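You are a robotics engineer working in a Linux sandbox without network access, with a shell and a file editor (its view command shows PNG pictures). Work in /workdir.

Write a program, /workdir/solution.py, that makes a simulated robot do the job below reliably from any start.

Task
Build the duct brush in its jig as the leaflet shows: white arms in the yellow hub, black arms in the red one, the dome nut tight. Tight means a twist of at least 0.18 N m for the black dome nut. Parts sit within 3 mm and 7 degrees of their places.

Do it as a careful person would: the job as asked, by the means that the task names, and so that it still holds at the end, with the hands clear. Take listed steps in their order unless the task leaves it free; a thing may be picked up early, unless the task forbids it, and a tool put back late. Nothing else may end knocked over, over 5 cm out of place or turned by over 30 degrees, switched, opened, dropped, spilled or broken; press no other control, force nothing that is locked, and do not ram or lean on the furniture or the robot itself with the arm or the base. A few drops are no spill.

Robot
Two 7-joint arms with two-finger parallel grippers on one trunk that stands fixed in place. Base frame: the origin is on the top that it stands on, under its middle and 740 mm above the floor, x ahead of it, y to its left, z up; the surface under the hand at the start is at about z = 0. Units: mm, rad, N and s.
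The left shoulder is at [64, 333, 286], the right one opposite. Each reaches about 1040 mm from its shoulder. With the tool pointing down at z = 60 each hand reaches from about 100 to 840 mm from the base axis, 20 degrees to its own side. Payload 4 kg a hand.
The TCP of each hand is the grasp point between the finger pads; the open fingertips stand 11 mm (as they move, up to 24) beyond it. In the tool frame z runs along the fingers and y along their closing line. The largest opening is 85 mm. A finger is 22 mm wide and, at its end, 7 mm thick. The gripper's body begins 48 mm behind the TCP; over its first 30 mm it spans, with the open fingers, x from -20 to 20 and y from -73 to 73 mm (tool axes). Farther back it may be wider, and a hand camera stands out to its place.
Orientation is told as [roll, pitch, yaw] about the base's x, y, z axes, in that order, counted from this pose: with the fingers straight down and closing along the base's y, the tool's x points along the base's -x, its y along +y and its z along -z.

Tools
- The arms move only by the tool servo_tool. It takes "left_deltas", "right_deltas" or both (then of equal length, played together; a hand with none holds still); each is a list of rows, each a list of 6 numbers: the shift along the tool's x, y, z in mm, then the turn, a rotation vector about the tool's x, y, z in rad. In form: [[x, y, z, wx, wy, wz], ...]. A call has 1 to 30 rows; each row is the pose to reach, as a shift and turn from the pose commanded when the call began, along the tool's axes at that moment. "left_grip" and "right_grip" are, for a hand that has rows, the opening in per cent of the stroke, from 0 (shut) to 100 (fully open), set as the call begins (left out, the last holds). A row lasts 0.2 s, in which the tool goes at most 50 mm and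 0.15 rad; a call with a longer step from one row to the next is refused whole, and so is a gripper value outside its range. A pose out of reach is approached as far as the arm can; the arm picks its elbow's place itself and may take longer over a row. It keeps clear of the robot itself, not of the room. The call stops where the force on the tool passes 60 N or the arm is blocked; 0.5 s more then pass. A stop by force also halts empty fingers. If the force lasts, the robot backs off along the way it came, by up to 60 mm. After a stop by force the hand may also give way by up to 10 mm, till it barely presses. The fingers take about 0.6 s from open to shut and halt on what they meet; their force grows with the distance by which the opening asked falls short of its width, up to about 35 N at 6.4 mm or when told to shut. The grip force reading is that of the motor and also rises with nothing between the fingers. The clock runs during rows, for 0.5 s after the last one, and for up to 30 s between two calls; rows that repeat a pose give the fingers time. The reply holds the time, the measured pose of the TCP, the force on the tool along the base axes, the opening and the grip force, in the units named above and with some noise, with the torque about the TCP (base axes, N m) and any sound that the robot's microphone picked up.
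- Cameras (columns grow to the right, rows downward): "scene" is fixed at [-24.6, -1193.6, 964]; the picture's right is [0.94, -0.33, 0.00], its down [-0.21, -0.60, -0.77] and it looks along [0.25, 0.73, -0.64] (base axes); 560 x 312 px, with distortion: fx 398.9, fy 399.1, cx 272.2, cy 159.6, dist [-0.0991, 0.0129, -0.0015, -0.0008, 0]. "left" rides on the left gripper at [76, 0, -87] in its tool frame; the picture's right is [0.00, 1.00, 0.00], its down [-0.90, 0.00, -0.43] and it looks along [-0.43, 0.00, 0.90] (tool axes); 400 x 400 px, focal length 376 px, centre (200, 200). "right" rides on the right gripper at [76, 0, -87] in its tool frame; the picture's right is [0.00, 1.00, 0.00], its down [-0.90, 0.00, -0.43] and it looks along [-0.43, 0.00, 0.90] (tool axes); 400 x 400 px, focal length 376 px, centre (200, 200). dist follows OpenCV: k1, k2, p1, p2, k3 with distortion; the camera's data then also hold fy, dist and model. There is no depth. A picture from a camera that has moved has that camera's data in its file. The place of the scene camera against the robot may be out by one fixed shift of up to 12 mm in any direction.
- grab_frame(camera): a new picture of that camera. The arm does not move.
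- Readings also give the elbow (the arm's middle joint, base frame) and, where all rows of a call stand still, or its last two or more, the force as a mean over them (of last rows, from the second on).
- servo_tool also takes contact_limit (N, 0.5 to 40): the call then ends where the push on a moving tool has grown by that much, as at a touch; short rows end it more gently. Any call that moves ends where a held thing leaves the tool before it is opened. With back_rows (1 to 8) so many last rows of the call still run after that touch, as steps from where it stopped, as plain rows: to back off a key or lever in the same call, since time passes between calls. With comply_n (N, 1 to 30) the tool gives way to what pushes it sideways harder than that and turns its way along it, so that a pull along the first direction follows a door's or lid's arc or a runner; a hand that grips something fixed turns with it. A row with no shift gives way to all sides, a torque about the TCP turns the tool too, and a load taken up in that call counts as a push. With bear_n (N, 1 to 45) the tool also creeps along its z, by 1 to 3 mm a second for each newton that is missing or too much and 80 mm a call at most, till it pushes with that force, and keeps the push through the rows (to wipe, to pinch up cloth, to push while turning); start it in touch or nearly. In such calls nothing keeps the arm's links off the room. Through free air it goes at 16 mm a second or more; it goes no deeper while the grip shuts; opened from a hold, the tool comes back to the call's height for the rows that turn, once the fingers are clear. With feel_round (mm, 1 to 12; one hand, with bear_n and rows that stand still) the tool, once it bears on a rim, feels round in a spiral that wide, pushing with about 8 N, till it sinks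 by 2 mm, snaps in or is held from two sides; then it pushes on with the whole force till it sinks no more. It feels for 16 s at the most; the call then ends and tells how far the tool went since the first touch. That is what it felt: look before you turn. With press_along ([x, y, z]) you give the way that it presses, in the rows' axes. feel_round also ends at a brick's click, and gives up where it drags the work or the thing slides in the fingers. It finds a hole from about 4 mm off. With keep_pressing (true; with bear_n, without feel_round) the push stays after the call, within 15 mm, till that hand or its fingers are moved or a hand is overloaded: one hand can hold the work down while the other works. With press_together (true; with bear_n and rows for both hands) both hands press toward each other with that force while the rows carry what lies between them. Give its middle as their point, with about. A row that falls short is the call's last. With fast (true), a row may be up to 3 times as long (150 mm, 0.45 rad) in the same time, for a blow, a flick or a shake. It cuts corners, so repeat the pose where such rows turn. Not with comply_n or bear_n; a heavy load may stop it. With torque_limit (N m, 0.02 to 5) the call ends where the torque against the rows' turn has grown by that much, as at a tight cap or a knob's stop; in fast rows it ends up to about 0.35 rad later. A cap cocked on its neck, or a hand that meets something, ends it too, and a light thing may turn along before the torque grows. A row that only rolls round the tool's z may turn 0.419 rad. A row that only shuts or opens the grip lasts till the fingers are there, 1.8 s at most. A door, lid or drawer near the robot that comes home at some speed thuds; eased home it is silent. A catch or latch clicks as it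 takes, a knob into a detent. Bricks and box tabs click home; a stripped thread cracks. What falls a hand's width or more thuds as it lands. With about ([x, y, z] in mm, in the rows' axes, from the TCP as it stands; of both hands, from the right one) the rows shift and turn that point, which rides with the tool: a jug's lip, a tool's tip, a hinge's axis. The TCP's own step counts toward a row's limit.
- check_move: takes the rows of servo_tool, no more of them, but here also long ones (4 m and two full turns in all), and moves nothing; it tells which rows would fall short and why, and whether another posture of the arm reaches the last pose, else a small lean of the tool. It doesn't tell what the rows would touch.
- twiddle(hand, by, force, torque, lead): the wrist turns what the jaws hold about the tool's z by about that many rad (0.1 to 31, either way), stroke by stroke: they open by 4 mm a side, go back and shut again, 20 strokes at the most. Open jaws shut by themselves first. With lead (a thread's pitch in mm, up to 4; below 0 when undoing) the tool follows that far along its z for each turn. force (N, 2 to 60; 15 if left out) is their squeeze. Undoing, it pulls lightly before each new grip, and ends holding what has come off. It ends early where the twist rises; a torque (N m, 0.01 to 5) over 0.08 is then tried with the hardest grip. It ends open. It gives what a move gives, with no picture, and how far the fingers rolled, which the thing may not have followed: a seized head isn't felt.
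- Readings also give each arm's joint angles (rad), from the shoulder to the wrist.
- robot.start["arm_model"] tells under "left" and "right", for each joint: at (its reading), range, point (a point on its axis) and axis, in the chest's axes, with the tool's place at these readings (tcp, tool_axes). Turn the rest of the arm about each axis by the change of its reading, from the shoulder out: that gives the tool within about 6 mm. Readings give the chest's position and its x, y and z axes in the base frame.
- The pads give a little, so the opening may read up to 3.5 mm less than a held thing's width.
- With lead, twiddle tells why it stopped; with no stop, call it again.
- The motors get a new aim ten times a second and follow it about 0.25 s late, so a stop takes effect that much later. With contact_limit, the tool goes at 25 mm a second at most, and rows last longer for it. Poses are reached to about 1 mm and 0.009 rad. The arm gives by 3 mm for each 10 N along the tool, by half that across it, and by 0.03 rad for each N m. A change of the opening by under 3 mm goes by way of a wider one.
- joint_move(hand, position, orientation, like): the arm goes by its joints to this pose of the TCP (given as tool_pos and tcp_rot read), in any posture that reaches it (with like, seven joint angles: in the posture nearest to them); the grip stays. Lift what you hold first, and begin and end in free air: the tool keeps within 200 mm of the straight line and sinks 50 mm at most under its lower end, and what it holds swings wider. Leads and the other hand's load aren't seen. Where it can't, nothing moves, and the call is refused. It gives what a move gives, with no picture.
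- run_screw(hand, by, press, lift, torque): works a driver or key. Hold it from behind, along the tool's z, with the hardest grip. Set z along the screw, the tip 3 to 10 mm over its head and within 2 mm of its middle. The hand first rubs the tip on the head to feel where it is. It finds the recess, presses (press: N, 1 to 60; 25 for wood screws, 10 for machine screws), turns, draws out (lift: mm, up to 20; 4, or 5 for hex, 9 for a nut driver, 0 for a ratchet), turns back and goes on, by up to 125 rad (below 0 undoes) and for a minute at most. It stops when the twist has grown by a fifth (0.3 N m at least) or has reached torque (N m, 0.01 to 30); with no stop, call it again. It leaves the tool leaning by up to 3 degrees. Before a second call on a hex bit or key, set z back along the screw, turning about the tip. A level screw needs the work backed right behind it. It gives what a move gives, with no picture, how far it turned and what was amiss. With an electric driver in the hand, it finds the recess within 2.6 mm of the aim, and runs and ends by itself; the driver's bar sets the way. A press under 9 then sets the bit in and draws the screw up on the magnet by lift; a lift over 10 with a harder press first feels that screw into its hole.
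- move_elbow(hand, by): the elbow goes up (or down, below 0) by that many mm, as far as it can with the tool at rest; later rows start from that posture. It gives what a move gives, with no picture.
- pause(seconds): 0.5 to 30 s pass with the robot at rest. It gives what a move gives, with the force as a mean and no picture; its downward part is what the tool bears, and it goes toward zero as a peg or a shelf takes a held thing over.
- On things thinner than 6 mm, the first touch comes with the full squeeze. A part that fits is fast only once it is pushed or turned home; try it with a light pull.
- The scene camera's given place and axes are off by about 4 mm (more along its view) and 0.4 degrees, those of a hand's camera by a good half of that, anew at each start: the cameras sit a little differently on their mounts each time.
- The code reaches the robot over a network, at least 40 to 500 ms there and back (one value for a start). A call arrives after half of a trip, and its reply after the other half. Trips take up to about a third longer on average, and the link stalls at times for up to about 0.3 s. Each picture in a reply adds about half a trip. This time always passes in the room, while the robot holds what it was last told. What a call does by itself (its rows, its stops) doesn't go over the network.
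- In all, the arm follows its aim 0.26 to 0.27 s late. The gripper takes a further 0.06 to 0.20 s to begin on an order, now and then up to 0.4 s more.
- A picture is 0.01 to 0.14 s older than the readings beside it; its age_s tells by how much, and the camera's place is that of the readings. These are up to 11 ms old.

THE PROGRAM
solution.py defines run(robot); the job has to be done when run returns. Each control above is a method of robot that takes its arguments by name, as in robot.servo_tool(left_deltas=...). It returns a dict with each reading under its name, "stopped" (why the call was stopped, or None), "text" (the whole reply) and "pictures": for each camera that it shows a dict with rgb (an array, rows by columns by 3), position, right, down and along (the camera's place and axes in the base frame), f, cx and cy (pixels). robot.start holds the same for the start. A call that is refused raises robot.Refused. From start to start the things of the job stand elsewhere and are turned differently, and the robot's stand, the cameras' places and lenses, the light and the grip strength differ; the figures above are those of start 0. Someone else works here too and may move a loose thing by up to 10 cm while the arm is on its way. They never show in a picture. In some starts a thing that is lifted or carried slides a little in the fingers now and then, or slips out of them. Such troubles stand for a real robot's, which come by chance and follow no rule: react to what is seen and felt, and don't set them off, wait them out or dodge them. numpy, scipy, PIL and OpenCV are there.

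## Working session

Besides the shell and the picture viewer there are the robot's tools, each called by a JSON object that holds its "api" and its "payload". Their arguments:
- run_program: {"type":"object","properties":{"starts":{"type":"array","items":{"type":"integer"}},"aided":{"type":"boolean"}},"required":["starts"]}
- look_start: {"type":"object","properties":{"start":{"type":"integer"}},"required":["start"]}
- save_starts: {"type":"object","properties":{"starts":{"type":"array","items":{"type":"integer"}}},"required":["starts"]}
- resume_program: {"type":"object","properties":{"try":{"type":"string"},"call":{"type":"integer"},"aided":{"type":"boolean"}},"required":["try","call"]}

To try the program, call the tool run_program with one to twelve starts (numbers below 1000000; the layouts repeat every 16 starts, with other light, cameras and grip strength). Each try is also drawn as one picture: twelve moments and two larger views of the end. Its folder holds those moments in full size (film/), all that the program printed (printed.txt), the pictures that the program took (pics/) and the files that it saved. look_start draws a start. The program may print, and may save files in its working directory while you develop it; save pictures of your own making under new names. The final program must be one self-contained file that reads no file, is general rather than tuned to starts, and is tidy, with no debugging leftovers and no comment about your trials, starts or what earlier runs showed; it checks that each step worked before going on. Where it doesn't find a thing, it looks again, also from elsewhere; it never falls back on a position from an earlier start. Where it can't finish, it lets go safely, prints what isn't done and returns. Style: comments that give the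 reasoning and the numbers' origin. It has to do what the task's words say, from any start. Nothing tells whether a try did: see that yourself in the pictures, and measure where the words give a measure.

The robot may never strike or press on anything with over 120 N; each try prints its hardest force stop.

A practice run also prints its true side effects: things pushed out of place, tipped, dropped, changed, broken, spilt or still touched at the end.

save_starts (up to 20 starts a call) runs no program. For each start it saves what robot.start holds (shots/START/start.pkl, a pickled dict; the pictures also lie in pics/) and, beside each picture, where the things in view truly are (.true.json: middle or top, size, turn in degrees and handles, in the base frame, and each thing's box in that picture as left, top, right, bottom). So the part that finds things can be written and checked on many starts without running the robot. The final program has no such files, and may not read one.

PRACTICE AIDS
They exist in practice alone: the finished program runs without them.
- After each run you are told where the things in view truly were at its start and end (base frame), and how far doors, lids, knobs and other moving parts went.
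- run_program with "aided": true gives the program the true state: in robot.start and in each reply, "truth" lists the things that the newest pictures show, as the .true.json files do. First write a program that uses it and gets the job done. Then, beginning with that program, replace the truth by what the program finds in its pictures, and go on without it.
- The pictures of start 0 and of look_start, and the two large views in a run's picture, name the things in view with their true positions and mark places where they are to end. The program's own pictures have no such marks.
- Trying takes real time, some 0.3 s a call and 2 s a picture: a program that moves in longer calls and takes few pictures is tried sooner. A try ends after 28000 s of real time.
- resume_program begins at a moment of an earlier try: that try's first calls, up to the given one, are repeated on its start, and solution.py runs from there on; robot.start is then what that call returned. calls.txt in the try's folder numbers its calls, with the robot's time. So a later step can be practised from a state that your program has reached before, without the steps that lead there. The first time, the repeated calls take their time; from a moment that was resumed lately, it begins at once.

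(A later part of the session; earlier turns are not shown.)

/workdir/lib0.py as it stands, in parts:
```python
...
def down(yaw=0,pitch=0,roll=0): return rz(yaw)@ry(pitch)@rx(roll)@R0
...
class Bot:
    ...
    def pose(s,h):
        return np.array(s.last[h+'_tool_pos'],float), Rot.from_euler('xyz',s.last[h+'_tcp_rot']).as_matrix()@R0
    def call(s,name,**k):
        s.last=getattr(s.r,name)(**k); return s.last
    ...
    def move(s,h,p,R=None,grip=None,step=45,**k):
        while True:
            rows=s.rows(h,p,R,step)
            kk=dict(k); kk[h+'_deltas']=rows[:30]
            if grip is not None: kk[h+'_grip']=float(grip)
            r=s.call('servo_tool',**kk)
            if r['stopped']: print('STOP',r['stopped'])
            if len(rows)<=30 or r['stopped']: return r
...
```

View /workdir/v/c1.png

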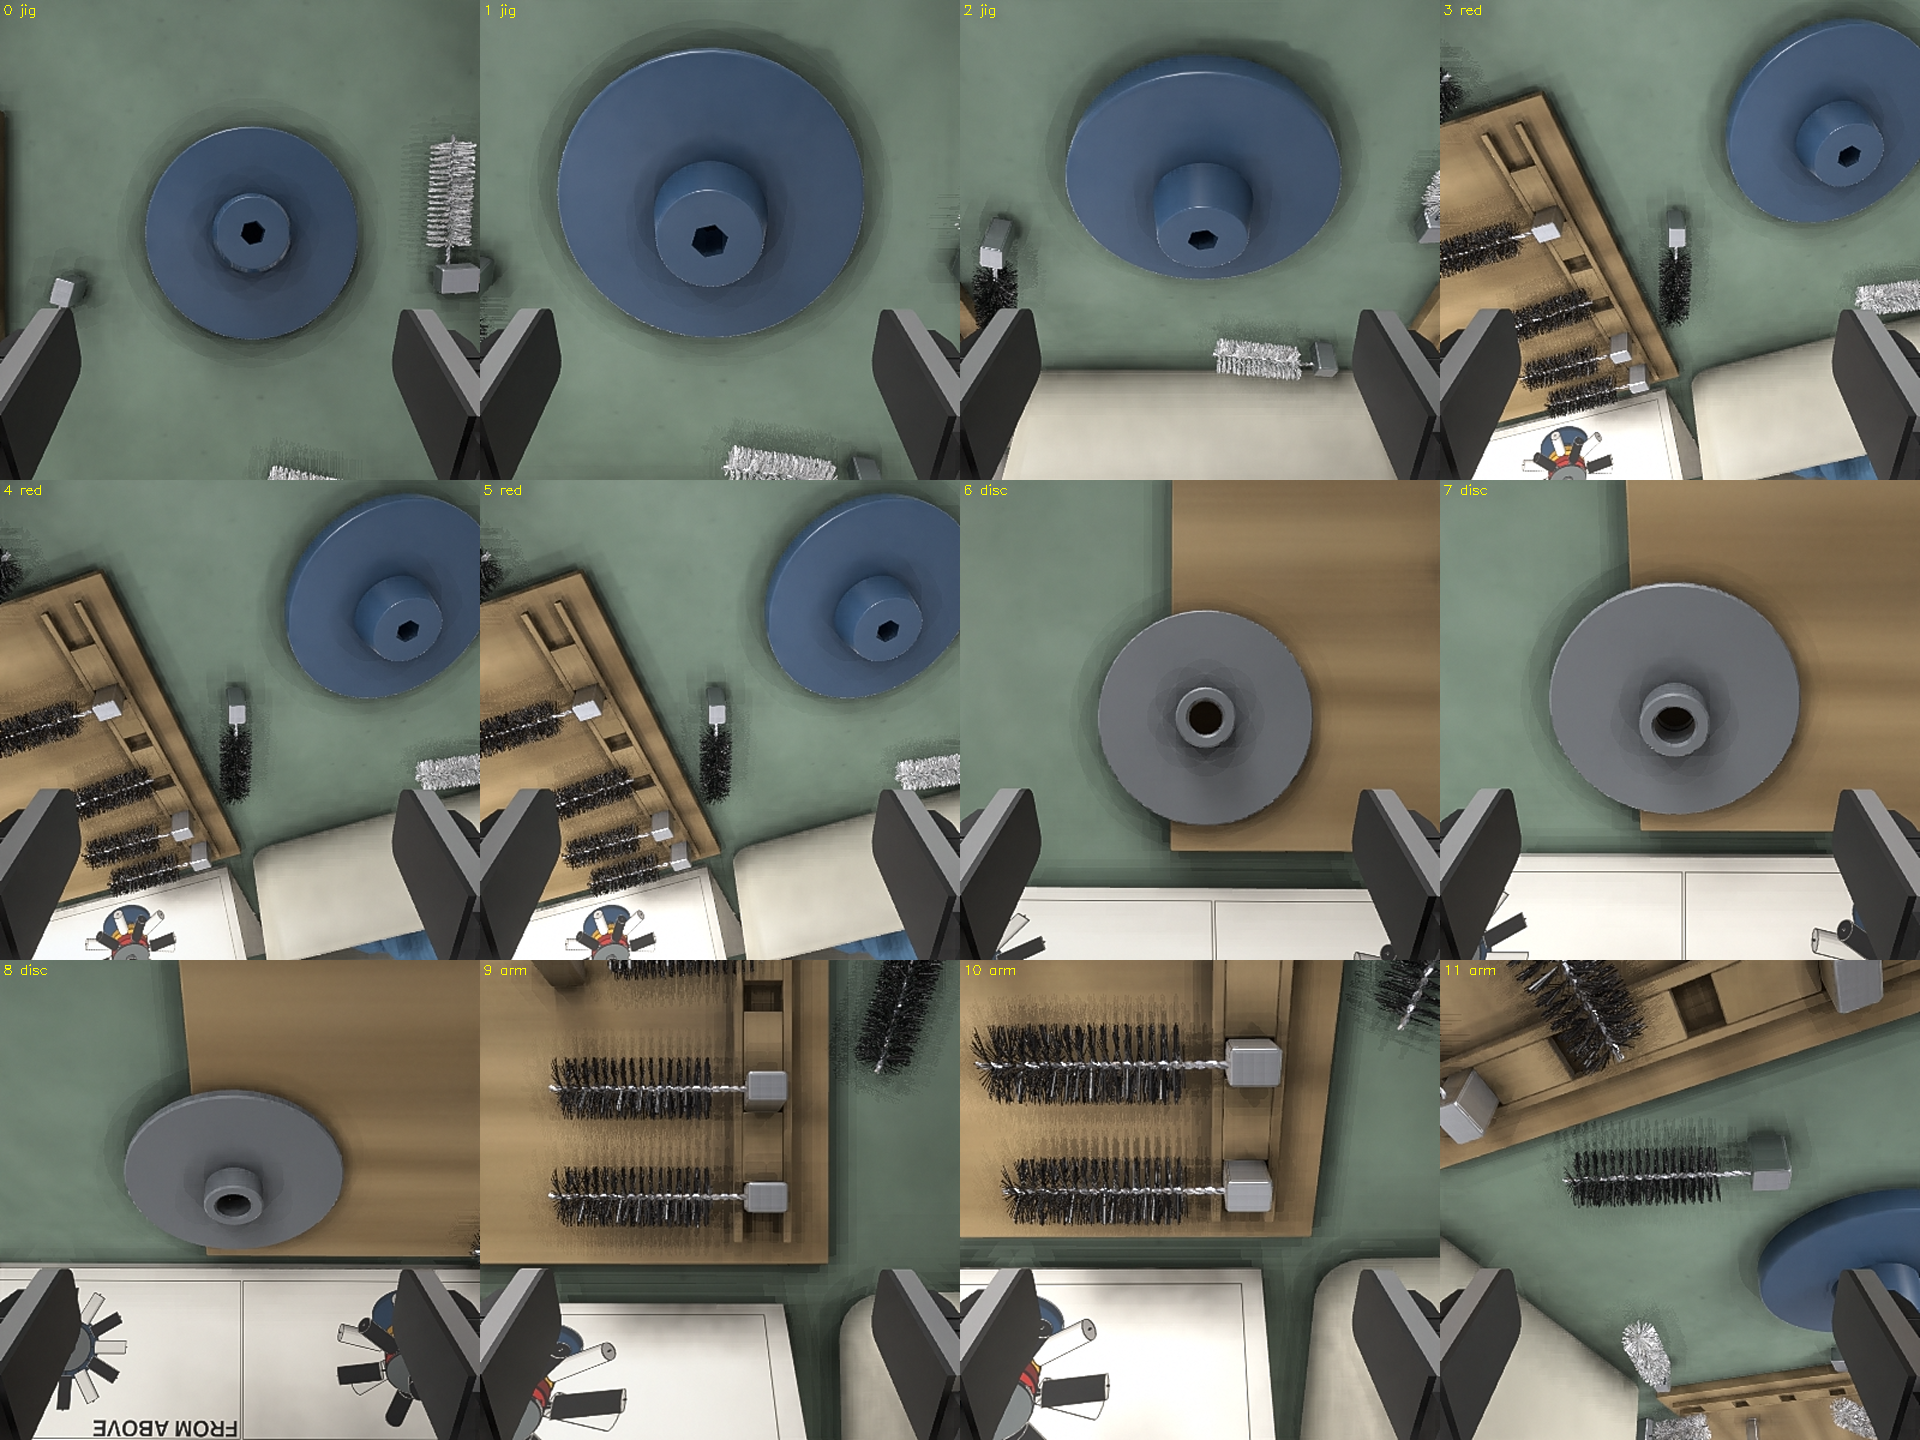

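View /workdir/v/c2.png

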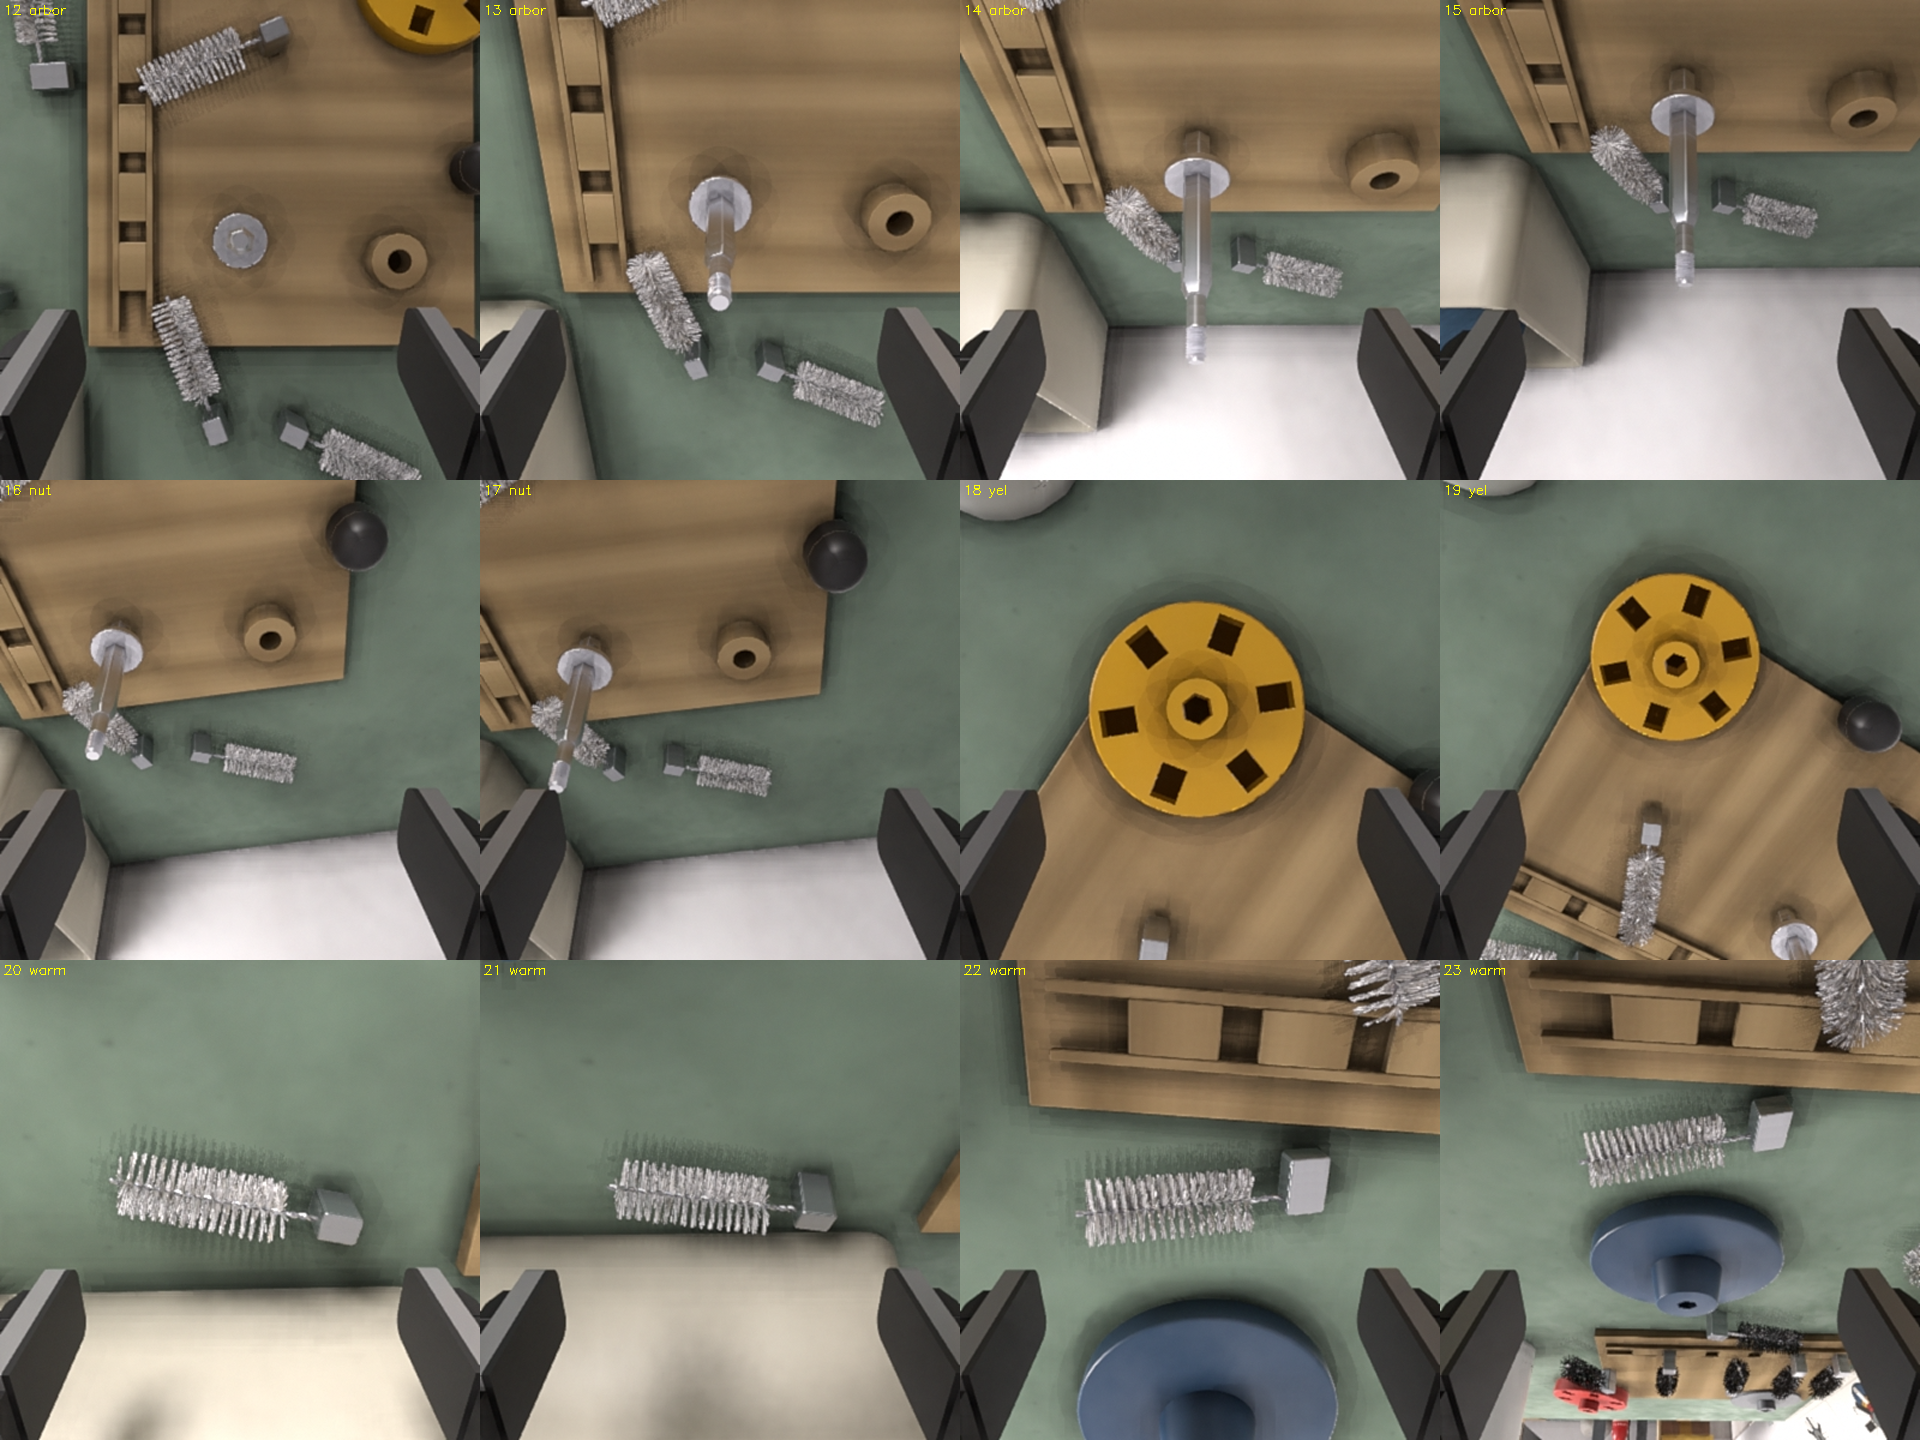

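```bash
cd /workdir; cat >> lib0.py <<'E'
def rotv(v): return Rot.from_rotvec(v).as_matrix()
class Kin:
    def __init__(s,start,h):
        m=start['arm_model'][h]; c=np.array(start['chest position']); A=np.array(start['chest axes']).T
        s.q0=np.array(m['at']); s.pt=np.array(m['point'])@A.T+c; s.ax=np.array(m['axis'])@A.T
        s.ax/=np.linalg.norm(s.ax,axis=1)[:,None]
        s.tcp=A@np.array(m['tcp'])+c; s.R=Rot.from_matrix(A@np.array(m['tool_axes']).T).as_matrix(); s.lim=np.array(m['range'])
    def fk(s,q):
        R=np.eye(3);t=np.zeros(3);P=[];A=[]
        for i in range(7):
            P.append(R@s.pt[i]+t);A.append(R@s.ax[i])
            Ri=rotv(s.ax[i]*(q[i]-s.q0[i])); t=R@(s.pt[i]-Ri@s.pt[i])+t; R=R@Ri
        return R@s.tcp+t,R@s.R,np.array(P),np.array(A)
    def ik(s,p,R,q,free=(0,1,3,4,5,6)):
        q=np.array(q,float);free=list(free)
        for it in range(60):
            pp,RR,P,A=s.fk(q)
            e=np.r_[(p-pp)/300,Rot.from_matrix(R@RR.T).as_rotvec()]
            if np.linalg.norm(e)<1e-5:break
            J=np.c_[np.cross(A,pp-P)/300,A].T[:,free]
            d=np.linalg.solve(J.T@J+1e-4*np.eye(len(free)),J.T@e)
            q[free]+=d*min(1,0.5/np.abs(d).max())
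        return (q+np.pi)%(2*np.pi)-np.pi,np.linalg.norm(e)
E
python3 - <<'E'
from lib0 import *
np.set_printoptions(precision=3,suppress=True)
for i in (0,1,5):
  st=pickle.load(open(f'shots/{i}/start.pkl','rb'))
  for h in ('left','right'):
    k=Kin(st,h)
    p,R,P,A=k.fk(np.zeros(7)); print(i,h,p,'\n',R,'\n',np.c_[P,A]) if i<2 else 0
    print(k.fk(st[h+'_joint angles'])[0],st[h+'_tool_pos'],st[h+'_joint angles'],st[h+'_elbow'])
for i in range(16):
  st=pickle.load(open(f'shots/{i}/start.pkl','rb'))
  print(i,[(st[h+'_tool_pos'],st[h+'_elbow'],st[h+'_joint angles'][2]) for h in ('left','right')],st['chest position'],[(p['f'],p['cx'],p['cy'],p['rgb'].shape[:2],'dist' in p) for c,p in st['pictures'].items() if c!='scene'])
E
cat > solution.py <<'E'
import sys,time; sys.path.insert(0,'/workdir')
from lib0 import *
np.set_printoptions(precision=3,suppress=True,linewidth=200)
def run(robot):
    b=Bot(robot); K={h:Kin(robot.start,h) for h in ('left','right')}
    def rep(h,tag,p,R):
        pp,RR=b.pose(h); q=np.array(b.last[h+'_joint angles'])
        f=K[h].fk(q)
        print(tag,'t',b.last['time'],'err',(pp-p).round(1),Rot.from_matrix(RR@R.T).as_rotvec(),'q',q,'fk-meas',(f[0]-pp).round(1),'elb',b.last[h+'_elbow'],b.last['stopped'])
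    for h,sg in (('left',1),('right',-1)):
        p=np.array([400,sg*250,250.]);R=down(np.pi/2*sg)
        q,e=K[h].ik(p,R,[0,0.5,0,1.6,0,1,0]); print(h,q,e)
        r=b.call('joint_move',hand=h,position=list(p),orientation=[0,0,np.pi/2*sg],like=[float(x) for x in q]); rep(h,'jm',p,R)
    print(r['text'])
    for h,sg in (('left',1),('right',-1)):
        for t,yaw in (([400,250,250],1.57),([300,0,200],1.57),([300,0,200],3.0),([300,0,200],4.5),([450,100,200],3.0),([330,300,150],2),([200,100,150],2),([200,-200,200],2),([400,250,250],1.57)):
            p=np.array(t,float)*[1,sg,1];R=down(yaw*sg)
            b.move(h,p,R); rep(h,'mv',p,R)
            b.call('pause',seconds=0.5); rep(h,'  ',p,R)
            b.call('pause',seconds=1); rep(h,'  ',p,R)
            print('   ik',K[h].ik(p,R,np.array(b.last[h+'_joint angles'])*[1,1,0,1,1,1,1])[0])
        b.call('move_elbow',hand=h,by=100); rep(h,'elb',p,R); print(b.last['text'][:200])
E
```

```text
0 left [  60.333  328.582 1330.683] 
 [[-1. -0.  0.]
 [ 0. -1.  0.]
 [ 0.  0.  1.]] 
 [[  60.232  329.976  157.7      0.       0.      -1.   ]
 [  60.246  335.317  286.       0.       1.       0.   ]
 [  60.222  341.692  496.445    0.      -0.       1.   ]
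 [  60.237  335.288  706.827    0.       1.       0.   ]
 [  60.254  328.912  915.259   -0.      -0.       1.   ]
 [  60.311  328.722 1021.183    0.001    1.      -0.   ]
 [  60.325  328.581 1188.583    0.       0.       1.   ]]
[376.961   0.999 351.072] [376.1, 0.8, 350.5] [0.902, 0.344, 0.152, 1.297, -0.051, 1.503, 2.386] [154.3, 223.0, 680.2]
0 right [  59.978 -328.684 1330.59 ] 
 [[-1. -0.  0.]
 [ 0. -1.  0.]
 [ 0.  0.  1.]] 
 [[  59.968 -330.024  157.7      0.       0.       1.   ]
 [  59.985 -335.415  286.       0.       1.       0.   ]
 [  59.904 -341.797  496.395    0.      -0.      -1.   ]
 [  59.892 -335.423  706.735    0.       1.      -0.   ]
 [  59.86  -329.032  915.136   -0.       0.      -1.   ]
 [  59.87  -328.812 1021.09     0.       1.       0.   ]
 [  59.9   -328.688 1188.49    -0.      -0.      -1.   ]]
[ 416.815 -402.324  278.663] [416.3, -402.0, 278.1] [0.86, 0.459, 1.529, 1.799, -0.471, 1.347, -2.367] [193.2, -191.5, 662.3]
1 left [  59.953  328.469 1330.429] 
 [[-1. -0. -0.]
 [ 0. -1. -0.]
 [-0. -0.  1.]] 
 [[  60.132  329.876  157.5      0.       0.      -1.   ]
 [  60.131  335.258  285.8      0.       1.       0.   ]
 [  60.13   341.621  496.236   -0.      -0.       1.   ]
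 [  60.058  335.183  706.577    0.       1.       0.   ]
 [  60.022  328.837  915.097   -0.      -0.       1.   ]
 [  60.015  328.673 1020.929    0.       1.       0.   ]
 [  59.939  328.486 1188.429   -0.      -0.       1.   ]]
[467.766 278.03  327.235] [467.1, 278.1, 327.4] [-0.613, 0.442, -1.122, 1.487, 0.398, 1.459, 2.627] [199.5, 438.2, 669.9]
1 right [  59.932 -328.661 1330.504] 
 [[-1.    -0.001  0.   ]
 [ 0.001 -1.     0.   ]
 [ 0.     0.     1.   ]] 
 [[  59.868 -330.124  157.5      0.       0.       1.   ]
 [  59.863 -335.547  285.8      0.       1.       0.   ]
 [  59.888 -341.852  496.195    0.       0.      -1.   ]
 [  59.843 -335.493  706.646    0.       1.      -0.   ]
 [  59.934 -329.04   915.08    -0.       0.      -1.   ]
 [  59.912 -328.878 1021.003    0.       1.       0.   ]
 [  59.899 -328.693 1188.504   -0.      -0.      -1.   ]]
[ 497.621 -219.5    306.041] [497.2, -219.8, 305.7] [-0.398, 0.562, -1.1, 1.41, 0.497, 1.464, 2.452] [258.4, -422.5, 645.3]
[506.301 390.958 283.692] [506.3, 391.3, 283.7] [0.482, 0.463, 0.958, 1.513, -0.382, 1.365, -2.635] [230.5, 247.5, 659.7]
[374.019 -41.395 285.323] [373.6, -41.4, 285.3] [0.646, 0.309, -0.129, 1.562, 0.042, 1.272, 2.36] [166.1, -256.6, 690.8]
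0 [([376.1, 0.8, 350.5], [154.3, 223.0, 680.2], 0.152), ([416.3, -402.0, 278.1], [193.2, -191.5, 662.3], 1.529)] [0.1, -0.0, 286.0] [(376.1, 200.0, 200.0, (400, 400), False), (376.1, 200.0, 200.0, (400, 400), False)]
1 [([467.1, 278.1, 327.4], [199.5, 438.2, 669.9], -1.122), ([497.2, -219.8, 305.7], [258.4, -422.5, 645.3], -1.1)] [0.0, -0.1, 285.8] [(376.1, 200.0, 200.0, (400, 400), False), (376.1, 200.0, 200.0, (400, 400), False)]
2 [([445.7, 113.4, 325.4], [197.9, 299.3, 681.4], -0.391), ([446.0, -310.7, 280.4], [228.5, -538.2, 610.1], -1.576)] [0.0, -0.1, 285.9] [(376.1, 200.0, 200.0, (400, 400), False), (376.1, 200.0, 200.0, (400, 400), False)]
3 [([540.2, -59.8, 296.9], [317.4, 159.0, 569.5], -0.271), ([470.0, -512.1, 291.9], [228.3, -321.0, 672.0], 0.752)] [-0.1, 0.0, 285.8] [(376.1, 200.0, 200.0, (400, 400), False), (376.1, 200.0, 200.0, (400, 400), False)]
4 [([450.9, -91.6, 282.1], [255.4, 156.3, 614.7], -0.161), ([381.0, -563.7, 354.2], [143.6, -360.8, 697.4], 0.417)] [0.0, -0.0, 285.9] [(376.1, 200.0, 200.0, (400, 400), False), (376.1, 200.0, 200.0, (400, 400), False)]
5 [([506.3, 391.3, 283.7], [230.5, 247.5, 659.7], 0.958), ([373.6, -41.4, 285.3], [166.1, -256.6, 690.8], -0.129)] [-0.0, 0.1, 285.7] [(376.1, 200.0, 200.0, (400, 400), False), (376.1, 200.0, 200.0, (400, 400), False)]
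6 [([400.2, 226.7, 289.7], [200.2, 462.3, 661.2], -1.449), ([440.5, -131.5, 338.9], [203.7, -335.8, 683.0], -0.681)] [0.1, 0.0, 285.7] [(376.1, 200.0, 200.0, (400, 400), False), (376.1, 200.0, 200.0, (400, 400), False)]
7 [([429.8, 163.2, 334.9], [168.3, 331.8, 691.7], -0.496), ([436.8, -144.0, 284.5], [208.1, -340.2, 679.2], -0.665)] [0.0, 0.0, 285.9] [(376.1, 200.0, 200.0, (400, 400), False), (376.1, 200.0, 200.0, (400, 400), False)]
8 [([424.5, 176.9, 302.7], [174.5, 348.2, 690.3], -0.658), ([474.4, -265.2, 349.2], [223.4, -454.6, 653.8], -1.269)] [-0.0, 0.0, 285.8] [(376.1, 200.0, 200.0, (400, 400), False), (376.1, 200.0, 200.0, (400, 400), False)]
9 [([498.5, 215.9, 248.2], [246.6, 378.3, 660.1], -0.724), ([510.1, -187.7, 247.7], [278.4, -382.4, 639.4], -0.836)] [-0.2, -0.2, 285.7] [(376.1, 200.0, 200.0, (400, 400), False), (376.1, 200.0, 200.0, (400, 400), False)]
10 [([410.3, 207.2, 340.6], [169.3, 404.5, 686.4], -1.178), ([433.0, -155.1, 279.0], [201.5, -346.6, 683.1], -0.698)] [-0.0, -0.0, 285.9] [(376.1, 200.0, 200.0, (400, 400), False), (376.1, 200.0, 200.0, (400, 400), False)]
11 [([440.6, 130.7, 308.4], [204.7, 332.4, 678.3], -0.644), ([472.6, -267.7, 249.1], [221.3, -425.7, 662.3], -0.942)] [0.0, -0.2, 285.8] [(376.1, 200.0, 200.0, (400, 400), False), (376.1, 200.0, 200.0, (400, 400), False)]
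12 [([375.7, -18.9, 261.1], [209.0, 227.9, 666.7], -0.314), ([471.2, -404.5, 320.9], [212.7, -226.8, 666.2], 1.246)] [-0.1, 0.1, 285.8] [(376.1, 200.0, 200.0, (400, 400), False), (376.1, 200.0, 200.0, (400, 400), False)]
13 [([375.3, -29.2, 278.0], [209.5, 225.3, 664.5], -0.351), ([431.0, -616.9, 306.7], [214.8, -399.2, 670.8], 0.429)] [-0.1, 0.1, 285.8] [(376.1, 200.0, 200.0, (400, 400), False), (376.1, 200.0, 200.0, (400, 400), False)]
14 [([407.4, 422.5, 272.8], [156.6, 264.8, 690.3], 1.196), ([376.1, -6.7, 350.3], [162.2, -233.8, 685.1], 0.017)] [0.1, 0.1, 285.7] [(376.1, 200.0, 200.0, (400, 400), False), (376.1, 200.0, 200.0, (400, 400), False)]
15 [([543.1, -15.3, 296.5], [307.6, 192.0, 596.5], -0.257), ([468.5, -514.7, 268.4], [228.5, -333.1, 670.9], 0.654)] [-0.2, -0.1, 285.8] [(376.1, 200.0, 200.0, (400, 400), False), (376.1, 200.0, 200.0, (400, 400), False)]
```

{"api": "run_program", "payload": {"starts": [1]}}

```text
start 1: the program ran to its end; ended at 110 s after 58 calls; force stops 0; side effects: none; picture: runs/005_start1/film.png
truly, at the start (base frame, mm): round jig middle [355.0, 24.0, 21.0], turned -60.0 degrees; hexagon arbor middle [596.0, 284.0, 58.0], turned 51.0 degrees; yellow hub middle [284.0, 393.0, 23.0], turned -90.0 degrees; white brush arm middle [471.0, 291.0, 24.0], turned -11.0 degrees; white brush arm middle [173.0, 341.0, 15.0], turned -130.0 degrees; white brush arm middle [164.0, 210.0, 15.0], turned 92.0 degrees; white brush arm middle [544.0, 394.0, 17.0], turned -11.0 degrees; white brush arm middle [396.0, 370.0, 24.0], turned -12.0 degrees; white brush arm middle [266.0, 166.0, 16.0], turned 177.0 degrees; red hub middle [284.0, -313.0, 23.0], turned -90.0 degrees; black brush arm middle [256.0, -185.0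, 24.0], turned -90.0 degrees; black brush arm middle [203.0, -2.0, 15.0], turned -89.0 degrees; black brush arm middle [344.0, -185.0, 24.0], turned -90.0 degrees; black brush arm middle [161.0, -176.0, 15.0], turned -150.0 degrees; black brush arm middle [432.0, -185.0, 24.0], turned -90.0 degrees; black brush arm middle [479.0, -219.0, 24.0], turned -101.0 degrees
truly, at the end (base frame, mm): round jig middle [355.0, 24.0, 21.0], turned -60.0 degrees; hexagon arbor middle [596.0, 284.0, 58.0], turned 51.0 degrees; yellow hub middle [284.0, 393.0, 23.0], turned -90.0 degrees; white brush arm middle [471.0, 291.0, 24.0], turned -11.0 degrees; white brush arm middle [173.0, 341.0, 15.0], turned -130.0 degrees; white brush arm middle [164.0, 210.0, 15.0], turned 92.0 degrees; white brush arm middle [544.0, 394.0, 17.0], turned -11.0 degrees; white brush arm middle [396.0, 370.0, 24.0], turned -12.0 degrees; white brush arm middle [266.0, 166.0, 16.0], turned 177.0 degrees; red hub middle [284.0, -313.0, 23.0], turned -90.0 degrees; black brush arm middle [256.0, -185.0, 24.0], turned -90.0 degrees; black brush arm middle [203.0, -2.0, 15.0], turned -89.0 degrees; black brush arm middle [344.0, -185.0, 24.0], turned -90.0 degrees; black brush arm middle [161.0, -176.0, 15.0], turned -150.0 degrees; black brush arm middle [432.0, -185.0, 24.0], turned -90.0 degrees; black brush arm middle [479.0, -219.0, 24.0], turned -101.0 degrees
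003] q [ 0.014  0.166 -0.089  2.286  0.019  0.686  1.03 ] fk-meas [ 0.1 -0.1  0.1] elb [128.7, -330.0, 700.5] None
   t 90.5 err [-1.9 -2.8 -1. ] [ 0.003 -0.001  0.002] q [ 0.017  0.168 -0.087  2.285  0.019  0.688  1.025] fk-meas [-0.3 -0.1 -0.2] elb [130.1, -335.0, 702.8] None
   t 92.2 err [-1.8 -2.8 -1. ] [ 0.002 -0.003  0.002] q [ 0.017  0.168 -0.087  2.285  0.019  0.688  1.025] fk-meas [-0.4 -0.1 -0.2] elb [130.1, -335.0, 702.8] None
   ik [ 0.106  0.168  0.     2.278 -0.     0.696  1.036]
mv t 94.3 err [3.8 1.7 1.9] [ 0.001 -0.003  0.002] q [ 0.668  0.188 -0.393  2.262  0.113  0.707  0.002] fk-meas [ 0.1 -0.   0. ] elb [123.4, -288.5, 697.9] None
   t 95.6 err [4.2 1.4 2. ] [ 0.003 -0.001  0.002] q [ 0.665  0.187 -0.393  2.264  0.11   0.705  0.007] fk-meas [-0.3 -0.2 -0.2] elb [122.8, -289.2, 698.2] None
   t 97.3 err [4.2 1.4 1.9] [ 0.003 -0.001  0.002] q [ 0.665  0.187 -0.393  2.264  0.11   0.705  0.007] fk-meas [-0.3 -0.2 -0.1] elb [122.8, -289.2, 698.2] None
   ik [ 1.019  0.163  0.     2.284 -0.     0.695  0.123]
mv t 99.5 err [-1.6  3.2 -1.9] [-0.007  0.001  0.   ] q [ 1.122  0.695 -0.365  1.258  0.243  1.239 -0.349] fk-meas [-0.4 -0.4 -0.3] elb [178.3, -94.2, 610.9] None
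   t 100.8 err [-1.5  2.7 -1.7] [-0.002  0.001 -0.   ] q [ 1.121  0.689 -0.365  1.265  0.243  1.23  -0.349] fk-meas [-0.4  0.4  0.7] elb [179.2, -93.2, 612.9] None
   t 102.5 err [-1.5  2.7 -1.7] [-0.002  0.001 -0.   ] q [ 1.121  0.689 -0.365  1.265  0.243  1.23  -0.349] fk-meas [-0.4  0.4  0.7] elb [179.2, -93.2, 612.9] None
   ik [ 1.31   0.649  0.     1.284  0.     1.208 -0.168]
mv t 105.9 err [-0.6  0.8 -0.2] [-0.002 -0.002 -0.004] q [-0.028  0.178 -0.305  1.868  0.061  1.103  1.269] fk-meas [-0.1  0.2 -0. ] elb [133.9, -338.4, 698.8] None
   t 107.1 err [-0.5  1.5 -0.1] [-0.003 -0.002 -0.004] q [-0.026  0.178 -0.305  1.868  0.065  1.103  1.264] fk-meas [-0.1 -0.8 -0.1] elb [133.9, -338.4, 698.8] None
   t 108.9 err [-0.5  1.4 -0.1] [-0.003 -0.002 -0.004] q [-0.026  0.178 -0.305  1.868  0.065  1.103  1.264] fk-meas [-0.1 -0.7 -0.1] elb [133.9, -338.4, 698.8] None
   ik [0.228 0.164 0.    1.873 0.    1.104 1.344]
elb t 110.0 err [-0.5  1.5 -0.1] [-0.003 -0.002 -0.004] q [-0.026  0.178 -0.305  1.868  0.065  1.103  1.264] fk-meas [-0.1 -0.8 -0.1] elb [133.9, -338.4, 698.8] None
time: 110.0
left_tool_pos: [406.6, 246.9, 246.6]
left_tcp_rot: [0.007, 0.0, 1.566]
left_ft_force: [-0.4, -0.2, -1.2]
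left_ft_torque: [-0.01, 0.02, -0.01]
left_gripper_width: 85.1
left_grasp_force: 0.0
```

```bash
cd /workdir; cat runs/005*/printed.txt
```

```text
left [0.227 0.163 0.    1.874 0.    1.104 1.344] 2.264121959180785e-08
jm t 4.6 err [ 0.1 -0.1  0. ] [0.003 0.003 0.   ] q [ 0.197  0.169 -0.038  1.869  0.01   1.11   1.332] fk-meas [-0.2 -0.1 -0.3] elb [131.7, 319.9, 702.9] None
right [0.228 0.164 0.    1.873 0.    1.104 1.343] 2.2654042144735513e-08
jm t 8.8 err [-0.3  0.2  0.2] [ 0.     0.    -0.002] q [ 0.199  0.164 -0.033  1.873  0.005  1.103  1.335] fk-meas [ 0.4 -0.1  0. ] elb [128.2, -323.9, 702.9] None
time: 8.8
left_tool_pos: [400.1, 250.0, 249.9]
left_tcp_rot: [0.003, -0.003, 1.569]
left_ft_force: [0.1, 0.3, 0.6]
left_ft_torque: [0.01, -0.01, 0.02]
left_gripper_width: 85.1
left_grasp_force: 0.2
left_joint angles: [0.197, 0.169, -0.04, 1.869, 0.01, 1.11, 1.332]
left_elbow: [129.5, 322.9, 703.0]
right_tool_pos: [399.7, -249.8, 250.2]
right_tcp_rot: [0.0, 0.0, -1.573]
right_ft_force: [-0.5, 0.5, 0.2]
right_ft_torque: [-0.02, 0.02, -0.01]
right_gripper_width: 85.1
right_grasp_force: 0.0
right_joint angles: [0.199, 0.164, -0.033, 1.873, 0.005, 1.103, 1.335]
right_elbow: [128.2, -323.9, 702.9]
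chest position: [0.0, -0.1, 285.8]
chest axes: [[1.0, 0.0, 0.0], [0.0, 1.0, 0.0], [0.0, 0.0, 1.0]]
mv t 9.7 err [ 0.   0.2 -0.3] [-0.005 -0.005  0.001] q [ 0.19   0.162 -0.038  1.878  0.003  1.096  1.34 ] fk-meas [ 0.5  0.  -0.1] elb [127.9, 322.0, 700.4] None
   t 11.0 err [ 0.   0.1 -0.1] [-0.005 -0.005 -0.001] q [ 0.192  0.161 -0.038  1.878  0.003  1.096  1.34 ] fk-meas [ 0.4 -0.6  0. ] elb [127.9, 322.0, 700.4] None
   t 12.7 err [ 0.   0.1 -0.1] [-0.005 -0.005 -0.001] q [ 0.192  0.161 -0.038  1.878  0.003  1.096  1.34 ] fk-meas [ 0.4 -0.6  0. ] elb [127.9, 322.0, 700.4] None
   ik [0.227 0.163 0.    1.874 0.    1.104 1.345]
mv t 15.1 err [-2.  -3.1 -2.3] [0.005 0.005 0.004] q [ 0.778  0.374 -0.225  1.784  0.094  1.002  0.525] fk-meas [0.1 0.4 0.1] elb [172.2, 226.5, 679.1] None
   t 16.3 err [-1.7 -2.6 -1.9] [0.003 0.005 0.004] q [ 0.777  0.372 -0.225  1.785  0.094  1.     0.529] fk-meas [ 0.3 -0.2  0.2] elb [172.3, 226.4, 677.5] None
   t 18.1 err [-1.7 -2.6 -1.9] [0.003 0.005 0.004] q [ 0.777  0.372 -0.225  1.785  0.094  1.     0.529] fk-meas [ 0.3 -0.2  0.2] elb [172.3, 226.4, 677.5] None
   ik [0.938 0.35  0.    1.798 0.    0.993 0.633]
mv t 21.1 err [2.7 1.7 0.7] [-0.002 -0.004  0.004] q [ 0.986  0.346  0.072  1.801 -0.028  0.991 -0.764] fk-meas [ 0.1 -0.3  0.2] elb [141.2, 213.8, 680.0] None
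   t 22.4 err [2.5 1.6 0.8] [-0.002 -0.003 -0.   ] q [ 0.986  0.346  0.072  1.801 -0.026  0.993 -0.763] fk-meas [0.3 0.6 0.1] elb [141.2, 213.8, 680.0] None
   t 24.1 err [2.5 1.6 0.8] [-0.002 -0.003 -0.   ] q [ 0.986  0.346  0.072  1.801 -0.026  0.993 -0.763] fk-meas [0.3 0.6 0.1] elb [141.2, 213.8, 680.0] None
   ik [ 0.938  0.35   0.     1.798  0.     0.993 -0.797]
mv t 27.1 err [0.  0.5 0.9] [0.002 0.002 0.001] q [ 1.25   0.361  0.417  1.806 -0.168  1.011 -2.126] fk-meas [ 0.1 -0.5  0. ] elb [113.9, 190.5, 680.2] None
   t 28.4 err [-0.1  0.5  1. ] [ 0.002  0.001 -0.003] q [ 1.25   0.361  0.417  1.806 -0.168  1.011 -2.124] fk-meas [ 0.2 -0.5 -0.1] elb [113.9, 190.5, 680.2] None
   t 30.1 err [-0.1  0.5  0.9] [ 0.002  0.001 -0.003] q [ 1.25   0.361  0.417  1.806 -0.168  1.011 -2.124] fk-meas [ 0.2 -0.5  0. ] elb [113.9, 190.5, 680.2] None
   ik [ 0.938  0.35   0.     1.798  0.     0.993 -2.297]
mv t 33.1 err [-2.8 -0.4 -0.6] [ 0.     0.002 -0.   ] q [ 0.616  0.438  0.119  1.66  -0.058  1.049 -0.339] fk-meas [0.  0.  0.2] elb [208.0, 236.8, 664.6] None
   t 34.4 err [-2.6 -0.6 -0.6] [ 0.002  0.002 -0.   ] q [ 0.616  0.44   0.119  1.658 -0.058  1.051 -0.34 ] fk-meas [-0.1  0.1 -0.2] elb [208.0, 236.8, 664.6] None
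   t 36.1 err [-2.6 -0.6 -0.6] [ 0.002  0.002 -0.   ] q [ 0.616  0.44   0.119  1.658 -0.058  1.051 -0.34 ] fk-meas [-0.1  0.1 -0.2] elb [208.0, 236.8, 664.6] None
   ik [ 0.529  0.442  0.     1.65   0.     1.049 -0.388]
mv t 38.6 err [2.8 2.  0.7] [-0.003 -0.003  0.002] q [ 0.024  0.171 -0.079  2.271  0.016  0.696  1.025] fk-meas [ 0.2 -0.1  0.1] elb [131.2, 334.5, 702.2] None
   t 39.9 err [2.7 1.6 0.4] [-0.001 -0.003  0.002] q [ 0.03   0.173 -0.079  2.271  0.021  0.696  1.016] fk-meas [ 0.  -0.4 -0.2] elb [130.5, 330.8, 701.6] None
   t 41.6 err [2.7 1.6 0.5] [-0.001 -0.003  0.002] q [ 0.03   0.173 -0.079  2.271  0.021  0.696  1.016] fk-meas [ 0.  -0.4 -0.3] elb [130.5, 330.8, 701.6] None
   ik [0.105 0.167 0.    2.279 0.    0.696 1.036]
mv t 43.8 err [ 0.2  0.6 -2.1] [ 0.002 -0.004  0.002] q [ 0.693  0.188 -0.375  2.279  0.115  0.689 -0.012] fk-meas [ 0.6 -0.4  0.3] elb [124.9, 285.8, 701.0] None
   t 45.0 err [ 0.5  0.9 -1.9] [-0.001 -0.003  0.002] q [ 0.689  0.187 -0.375  2.279  0.112  0.689 -0.005] fk-meas [ 0.7 -0.4  0.3] elb [120.6, 285.1, 699.1] None
   t 46.8 err [ 0.5  0.9 -1.9] [-0.001 -0.003  0.002] q [ 0.689  0.187 -0.375  2.279  0.112  0.689 -0.005] fk-meas [ 0.7 -0.4  0.3] elb [120.6, 285.1, 699.1] None
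   ik [1.019 0.162 0.    2.285 0.    0.694 0.122]
mv t 48.9 err [-1.9  1.2  6.2] [ 0.004 -0.002  0.002] q [ 1.124  0.674 -0.356  1.267  0.236  1.244 -0.346] fk-meas [ 0.4 -0.2 -0.3] elb [179.6, 96.0, 616.2] None
   t 50.2 err [-2.2  1.6  5.7] [-0.001 -0.003  0.002] q [ 1.122  0.67  -0.356  1.274  0.234  1.236 -0.346] fk-meas [ 0.6 -0.4  0.3] elb [177.7, 97.2, 615.7] None
   t 51.9 err [-2.2  1.6  5.7] [-0.001 -0.003  0.002] q [ 1.122  0.67  -0.356  1.274  0.234  1.236 -0.346] fk-meas [ 0.6 -0.4  0.3] elb [177.7, 97.2, 615.7] None
   ik [ 1.31   0.649  0.     1.286  0.     1.207 -0.169]
mv t 55.1 err [ 6.6 -3.2 -3.4] [-0.002  0.007 -0.004] q [-0.023  0.204 -0.302  1.847  0.063  1.107  1.274] fk-meas [ 0.  -0.4  0.1] elb [142.6, 337.6, 699.5] None
   t 56.4 err [ 6.6 -3.1 -3.4] [ 0.     0.007 -0.004] q [-0.021  0.204 -0.302  1.847  0.066  1.107  1.271] fk-meas [ 0.1 -0.4  0.1] elb [141.1, 336.8, 698.1] None
   t 58.3 err [ 6.6 -3.1 -3.4] [ 0.     0.007 -0.004] q [-0.021  0.204 -0.302  1.847  0.066  1.107  1.271] fk-meas [ 0.1 -0.4  0.1] elb [141.1, 336.8, 698.1] None
   ik [0.227 0.163 0.    1.874 0.    1.104 1.345]
elb t 59.4 err [ 6.6 -3.1 -3.4] [ 0.     0.007 -0.004] q [-0.021  0.204 -0.302  1.847  0.066  1.107  1.271] fk-meas [ 0.1 -0.4  0.1] elb [141.1, 336.8, 698.1] None
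time: 59.4
left_tool_pos: [406.6, 246.9, 246.6]
left_tcp_rot: [0.007, 0.0, 1.566]
left_ft_force: [0.6, 0.4, -0.3]
left_ft_torque: [0.04, 0.05, 0.01]
left_gripper_width: 85.1
left_grasp_force: 0.1
left
mv t 60.3 err [0.  0.  0.4] [ 0.     0.    -0.001] q [ 0.197  0.164 -0.035  1.873  0.007  1.105  1.335] fk-meas [-0.4 -0.5 -0.2] elb [128.4, -321.2, 700.6] None
   t 61.6 err [0.  0.  0.4] [ 0.     0.    -0.001] q [ 0.197  0.164 -0.035  1.873  0.007  1.105  1.335] fk-meas [-0.4 -0.5 -0.2] elb [128.4, -321.2, 700.6] None
   t 63.3 err [-0.1  0.   0.3] [ 0.     0.    -0.001] q [ 0.197  0.164 -0.035  1.873  0.007  1.105  1.335] fk-meas [-0.3 -0.5 -0.1] elb [128.4, -321.2, 700.6] None
   ik [0.228 0.164 0.    1.873 0.    1.104 1.344]
mv t 65.7 err [-3.5 -0.3  2.1] [-0.002 -0.    -0.001] q [ 0.782  0.356 -0.218  1.794  0.091  1.002  0.534] fk-meas [ 0.1 -0.5  0. ] elb [165.3, -230.5, 682.7] None
   t 66.9 err [-3.4 -0.8  2.5] [ 0.     0.    -0.001] q [ 0.78   0.354 -0.22   1.796  0.091  1.     0.536] fk-meas [-0.1 -0.1 -0. ] elb [168.6, -232.5, 683.9] None
   t 68.7 err [-3.4 -0.8  2.5] [ 0.     0.    -0.001] q [ 0.78   0.354 -0.22   1.796  0.091  1.     0.536] fk-meas [-0.1 -0.1 -0. ] elb [168.6, -232.5, 683.9] None
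   ik [0.939 0.351 0.    1.796 0.    0.994 0.633]
mv t 71.7 err [ 2.4  0.4 -2.6] [ 0.003  0.    -0.004] q [ 0.991  0.356  0.079  1.801 -0.037  0.984 -0.759] fk-meas [ 0.  -0.2 -0.6] elb [144.6, -208.3, 680.6] None
   t 72.9 err [ 2.5  0.6 -2.5] [0.004 0.001 0.   ] q [ 0.991  0.356  0.079  1.799 -0.037  0.984 -0.756] fk-meas [ 0.5  0.4 -0.2] elb [144.6, -208.3, 680.6] None
   t 74.7 err [ 2.5  0.6 -2.5] [0.004 0.001 0.   ] q [ 0.991  0.356  0.079  1.799 -0.037  0.984 -0.756] fk-meas [ 0.5  0.4 -0.2] elb [144.6, -208.3, 680.6] None
   ik [ 0.939  0.351  0.     1.796  0.     0.994 -0.797]
mv t 77.7 err [ 1.2 -0.3  0.5] [-0.003 -0.001  0.001] q [ 1.255  0.365  0.426  1.803 -0.171  1.012 -2.119] fk-meas [ 0.2  0.3 -0. ] elb [111.5, -185.6, 678.6] None
   t 78.9 err [ 1.4 -0.3  0.5] [-0.003 -0.001  0.004] q [ 1.253  0.365  0.426  1.803 -0.171  1.014 -2.117] fk-meas [ 0.2 -0.6 -0. ] elb [111.5, -185.6, 678.6] None
   t 80.7 err [ 1.4 -0.3  0.5] [-0.003 -0.001  0.004] q [ 1.253  0.365  0.426  1.803 -0.171  1.014 -2.117] fk-meas [ 0.2 -0.6 -0. ] elb [111.5, -185.6, 678.6] None
   ik [ 0.939  0.351  0.     1.797  0.     0.994 -2.297]
mv t 83.7 err [-1.4 -0.8 -1.5] [-0.     0.003 -0.002] q [ 0.614  0.442  0.122  1.656 -0.061  1.051 -0.333] fk-meas [ 0.  -0.   0.3] elb [211.4, -231.5, 666.1] None
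   t 84.9 err [-1.6 -0.4 -1.1] [-0.002  0.002 -0.005] q [ 0.618  0.44   0.124  1.658 -0.061  1.049 -0.337] fk-meas [-0.3  0.3  0.3] elb [211.2, -230.3, 665.9] None
   t 86.7 err [-1.6 -0.4 -1.2] [-0.002  0.002 -0.005] q [ 0.618  0.44   0.124  1.658 -0.061  1.049 -0.337] fk-meas [-0.3  0.3  0.4] elb [211.2, -230.3, 665.9] None
   ik [ 0.53   0.443  0.     1.649  0.     1.05  -0.388]
mv t 89.2 err [-2. -3. -1.] [ 0.002 -0.003  0.003] q [ 0.014  0.166 -0.089  2.286  0.019  0.686  1.03 ] fk-meas [ 0.1 -0.1  0.1] elb [128.7, -330.0, 700.5] None
   t 90.5 err [-1.9 -2.8 -1. ] [ 0.003 -0.001  0.002] q [ 0.017  0.168 -0.087  2.285  0.019  0.688  1.025] fk-meas [-0.3 -0.1 -0.2] elb [130.1, -335.0, 702.8] None
   t 92.2 err [-1.8 -2.8 -1. ] [ 0.002 -0.003  0.002] q [ 0.017  0.168 -0.087  2.285  0.019  0.688  1.025] fk-meas [-0.4 -0.1 -0.2] elb [130.1, -335.0, 702.8] None
   ik [ 0.106  0.168  0.     2.278 -0.     0.696  1.036]
mv t 94.3 err [3.8 1.7 1.9] [ 0.001 -0.003  0.002] q [ 0.668  0.188 -0.393  2.262  0.113  0.707  0.002] fk-meas [ 0.1 -0.   0. ] elb [123.4, -288.5, 697.9] None
   t 95.6 err [4.2 1.4 2. ] [ 0.003 -0.001  0.002] q [ 0.665  0.187 -0.393  2.264  0.11   0.705  0.007] fk-meas [-0.3 -0.2 -0.2] elb [122.8, -289.2, 698.2] None
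   t 97.3 err [4.2 1.4 1.9] [ 0.003 -0.001  0.002] q [ 0.665  0.187 -0.393  2.264  0.11   0.705  0.007] fk-meas [-0.3 -0.2 -0.1] elb [122.8, -289.2, 698.2] None
   ik [ 1.019  0.163  0.     2.284 -0.     0.695  0.123]
mv t 99.5 err [-1.6  3.2 -1.9] [-0.007  0.001  0.   ] q [ 1.122  0.695 -0.365  1.258  0.243  1.239 -0.349] fk-meas [-0.4 -0.4 -0.3] elb [178.3, -94.2, 610.9] None
   t 100.8 err [-1.5  2.7 -1.7] [-0.002  0.001 -0.   ] q [ 1.121  0.689 -0.365  1.265  0.243  1.23  -0.349] fk-meas [-0.4  0.4  0.7] elb [179.2, -93.2, 612.9] None
   t 102.5 err [-1.5  2.7 -1.7] [-0.002  0.001 -0.   ] q [ 1.121  0.689 -0.365  1.265  0.243  1.23  -0.349] fk-meas [-0.4  0.4  0.7] elb [179.2, -93.2, 612.9] None
   ik [ 1.31   0.649  0.     1.284  0.     1.208 -0.168]
mv t 105.9 err [-0.6  0.8 -0.2] [-0.002 -0.002 -0.004] q [-0.028  0.178 -0.305  1.868  0.061  1.103  1.269] fk-meas [-0.1  0.2 -0. ] elb [133.9, -338.4, 698.8] None
   t 107.1 err [-0.5  1.5 -0.1] [-0.003 -0.002 -0.004] q [-0.026  0.178 -0.305  1.868  0.065  1.103  1.264] fk-meas [-0.1 -0.8 -0.1] elb [133.9, -338.4, 698.8] None
   t 108.9 err [-0.5  1.4 -0.1] [-0.003 -0.002 -0.004] q [-0.026  0.178 -0.305  1.868  0.065  1.103  1.264] fk-meas [-0.1 -0.7 -0.1] elb [133.9, -338.4, 698.8] None
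   ik [0.228 0.164 0.    1.873 0.    1.104 1.344]
elb t 110.0 err [-0.5  1.5 -0.1] [-0.003 -0.002 -0.004] q [-0.026  0.178 -0.305  1.868  0.065  1.103  1.264] fk-meas [-0.1 -0.8 -0.1] elb [133.9, -338.4, 698.8] None
time: 110.0
left_tool_pos: [406.6, 246.9, 246.6]
left_tcp_rot: [0.007, 0.0, 1.566]
left_ft_force: [-0.4, -0.2, -1.2]
left_ft_torque: [-0.01, 0.02, -0.01]
left_gripper_width: 85.1
left_grasp_force: 0.0
```

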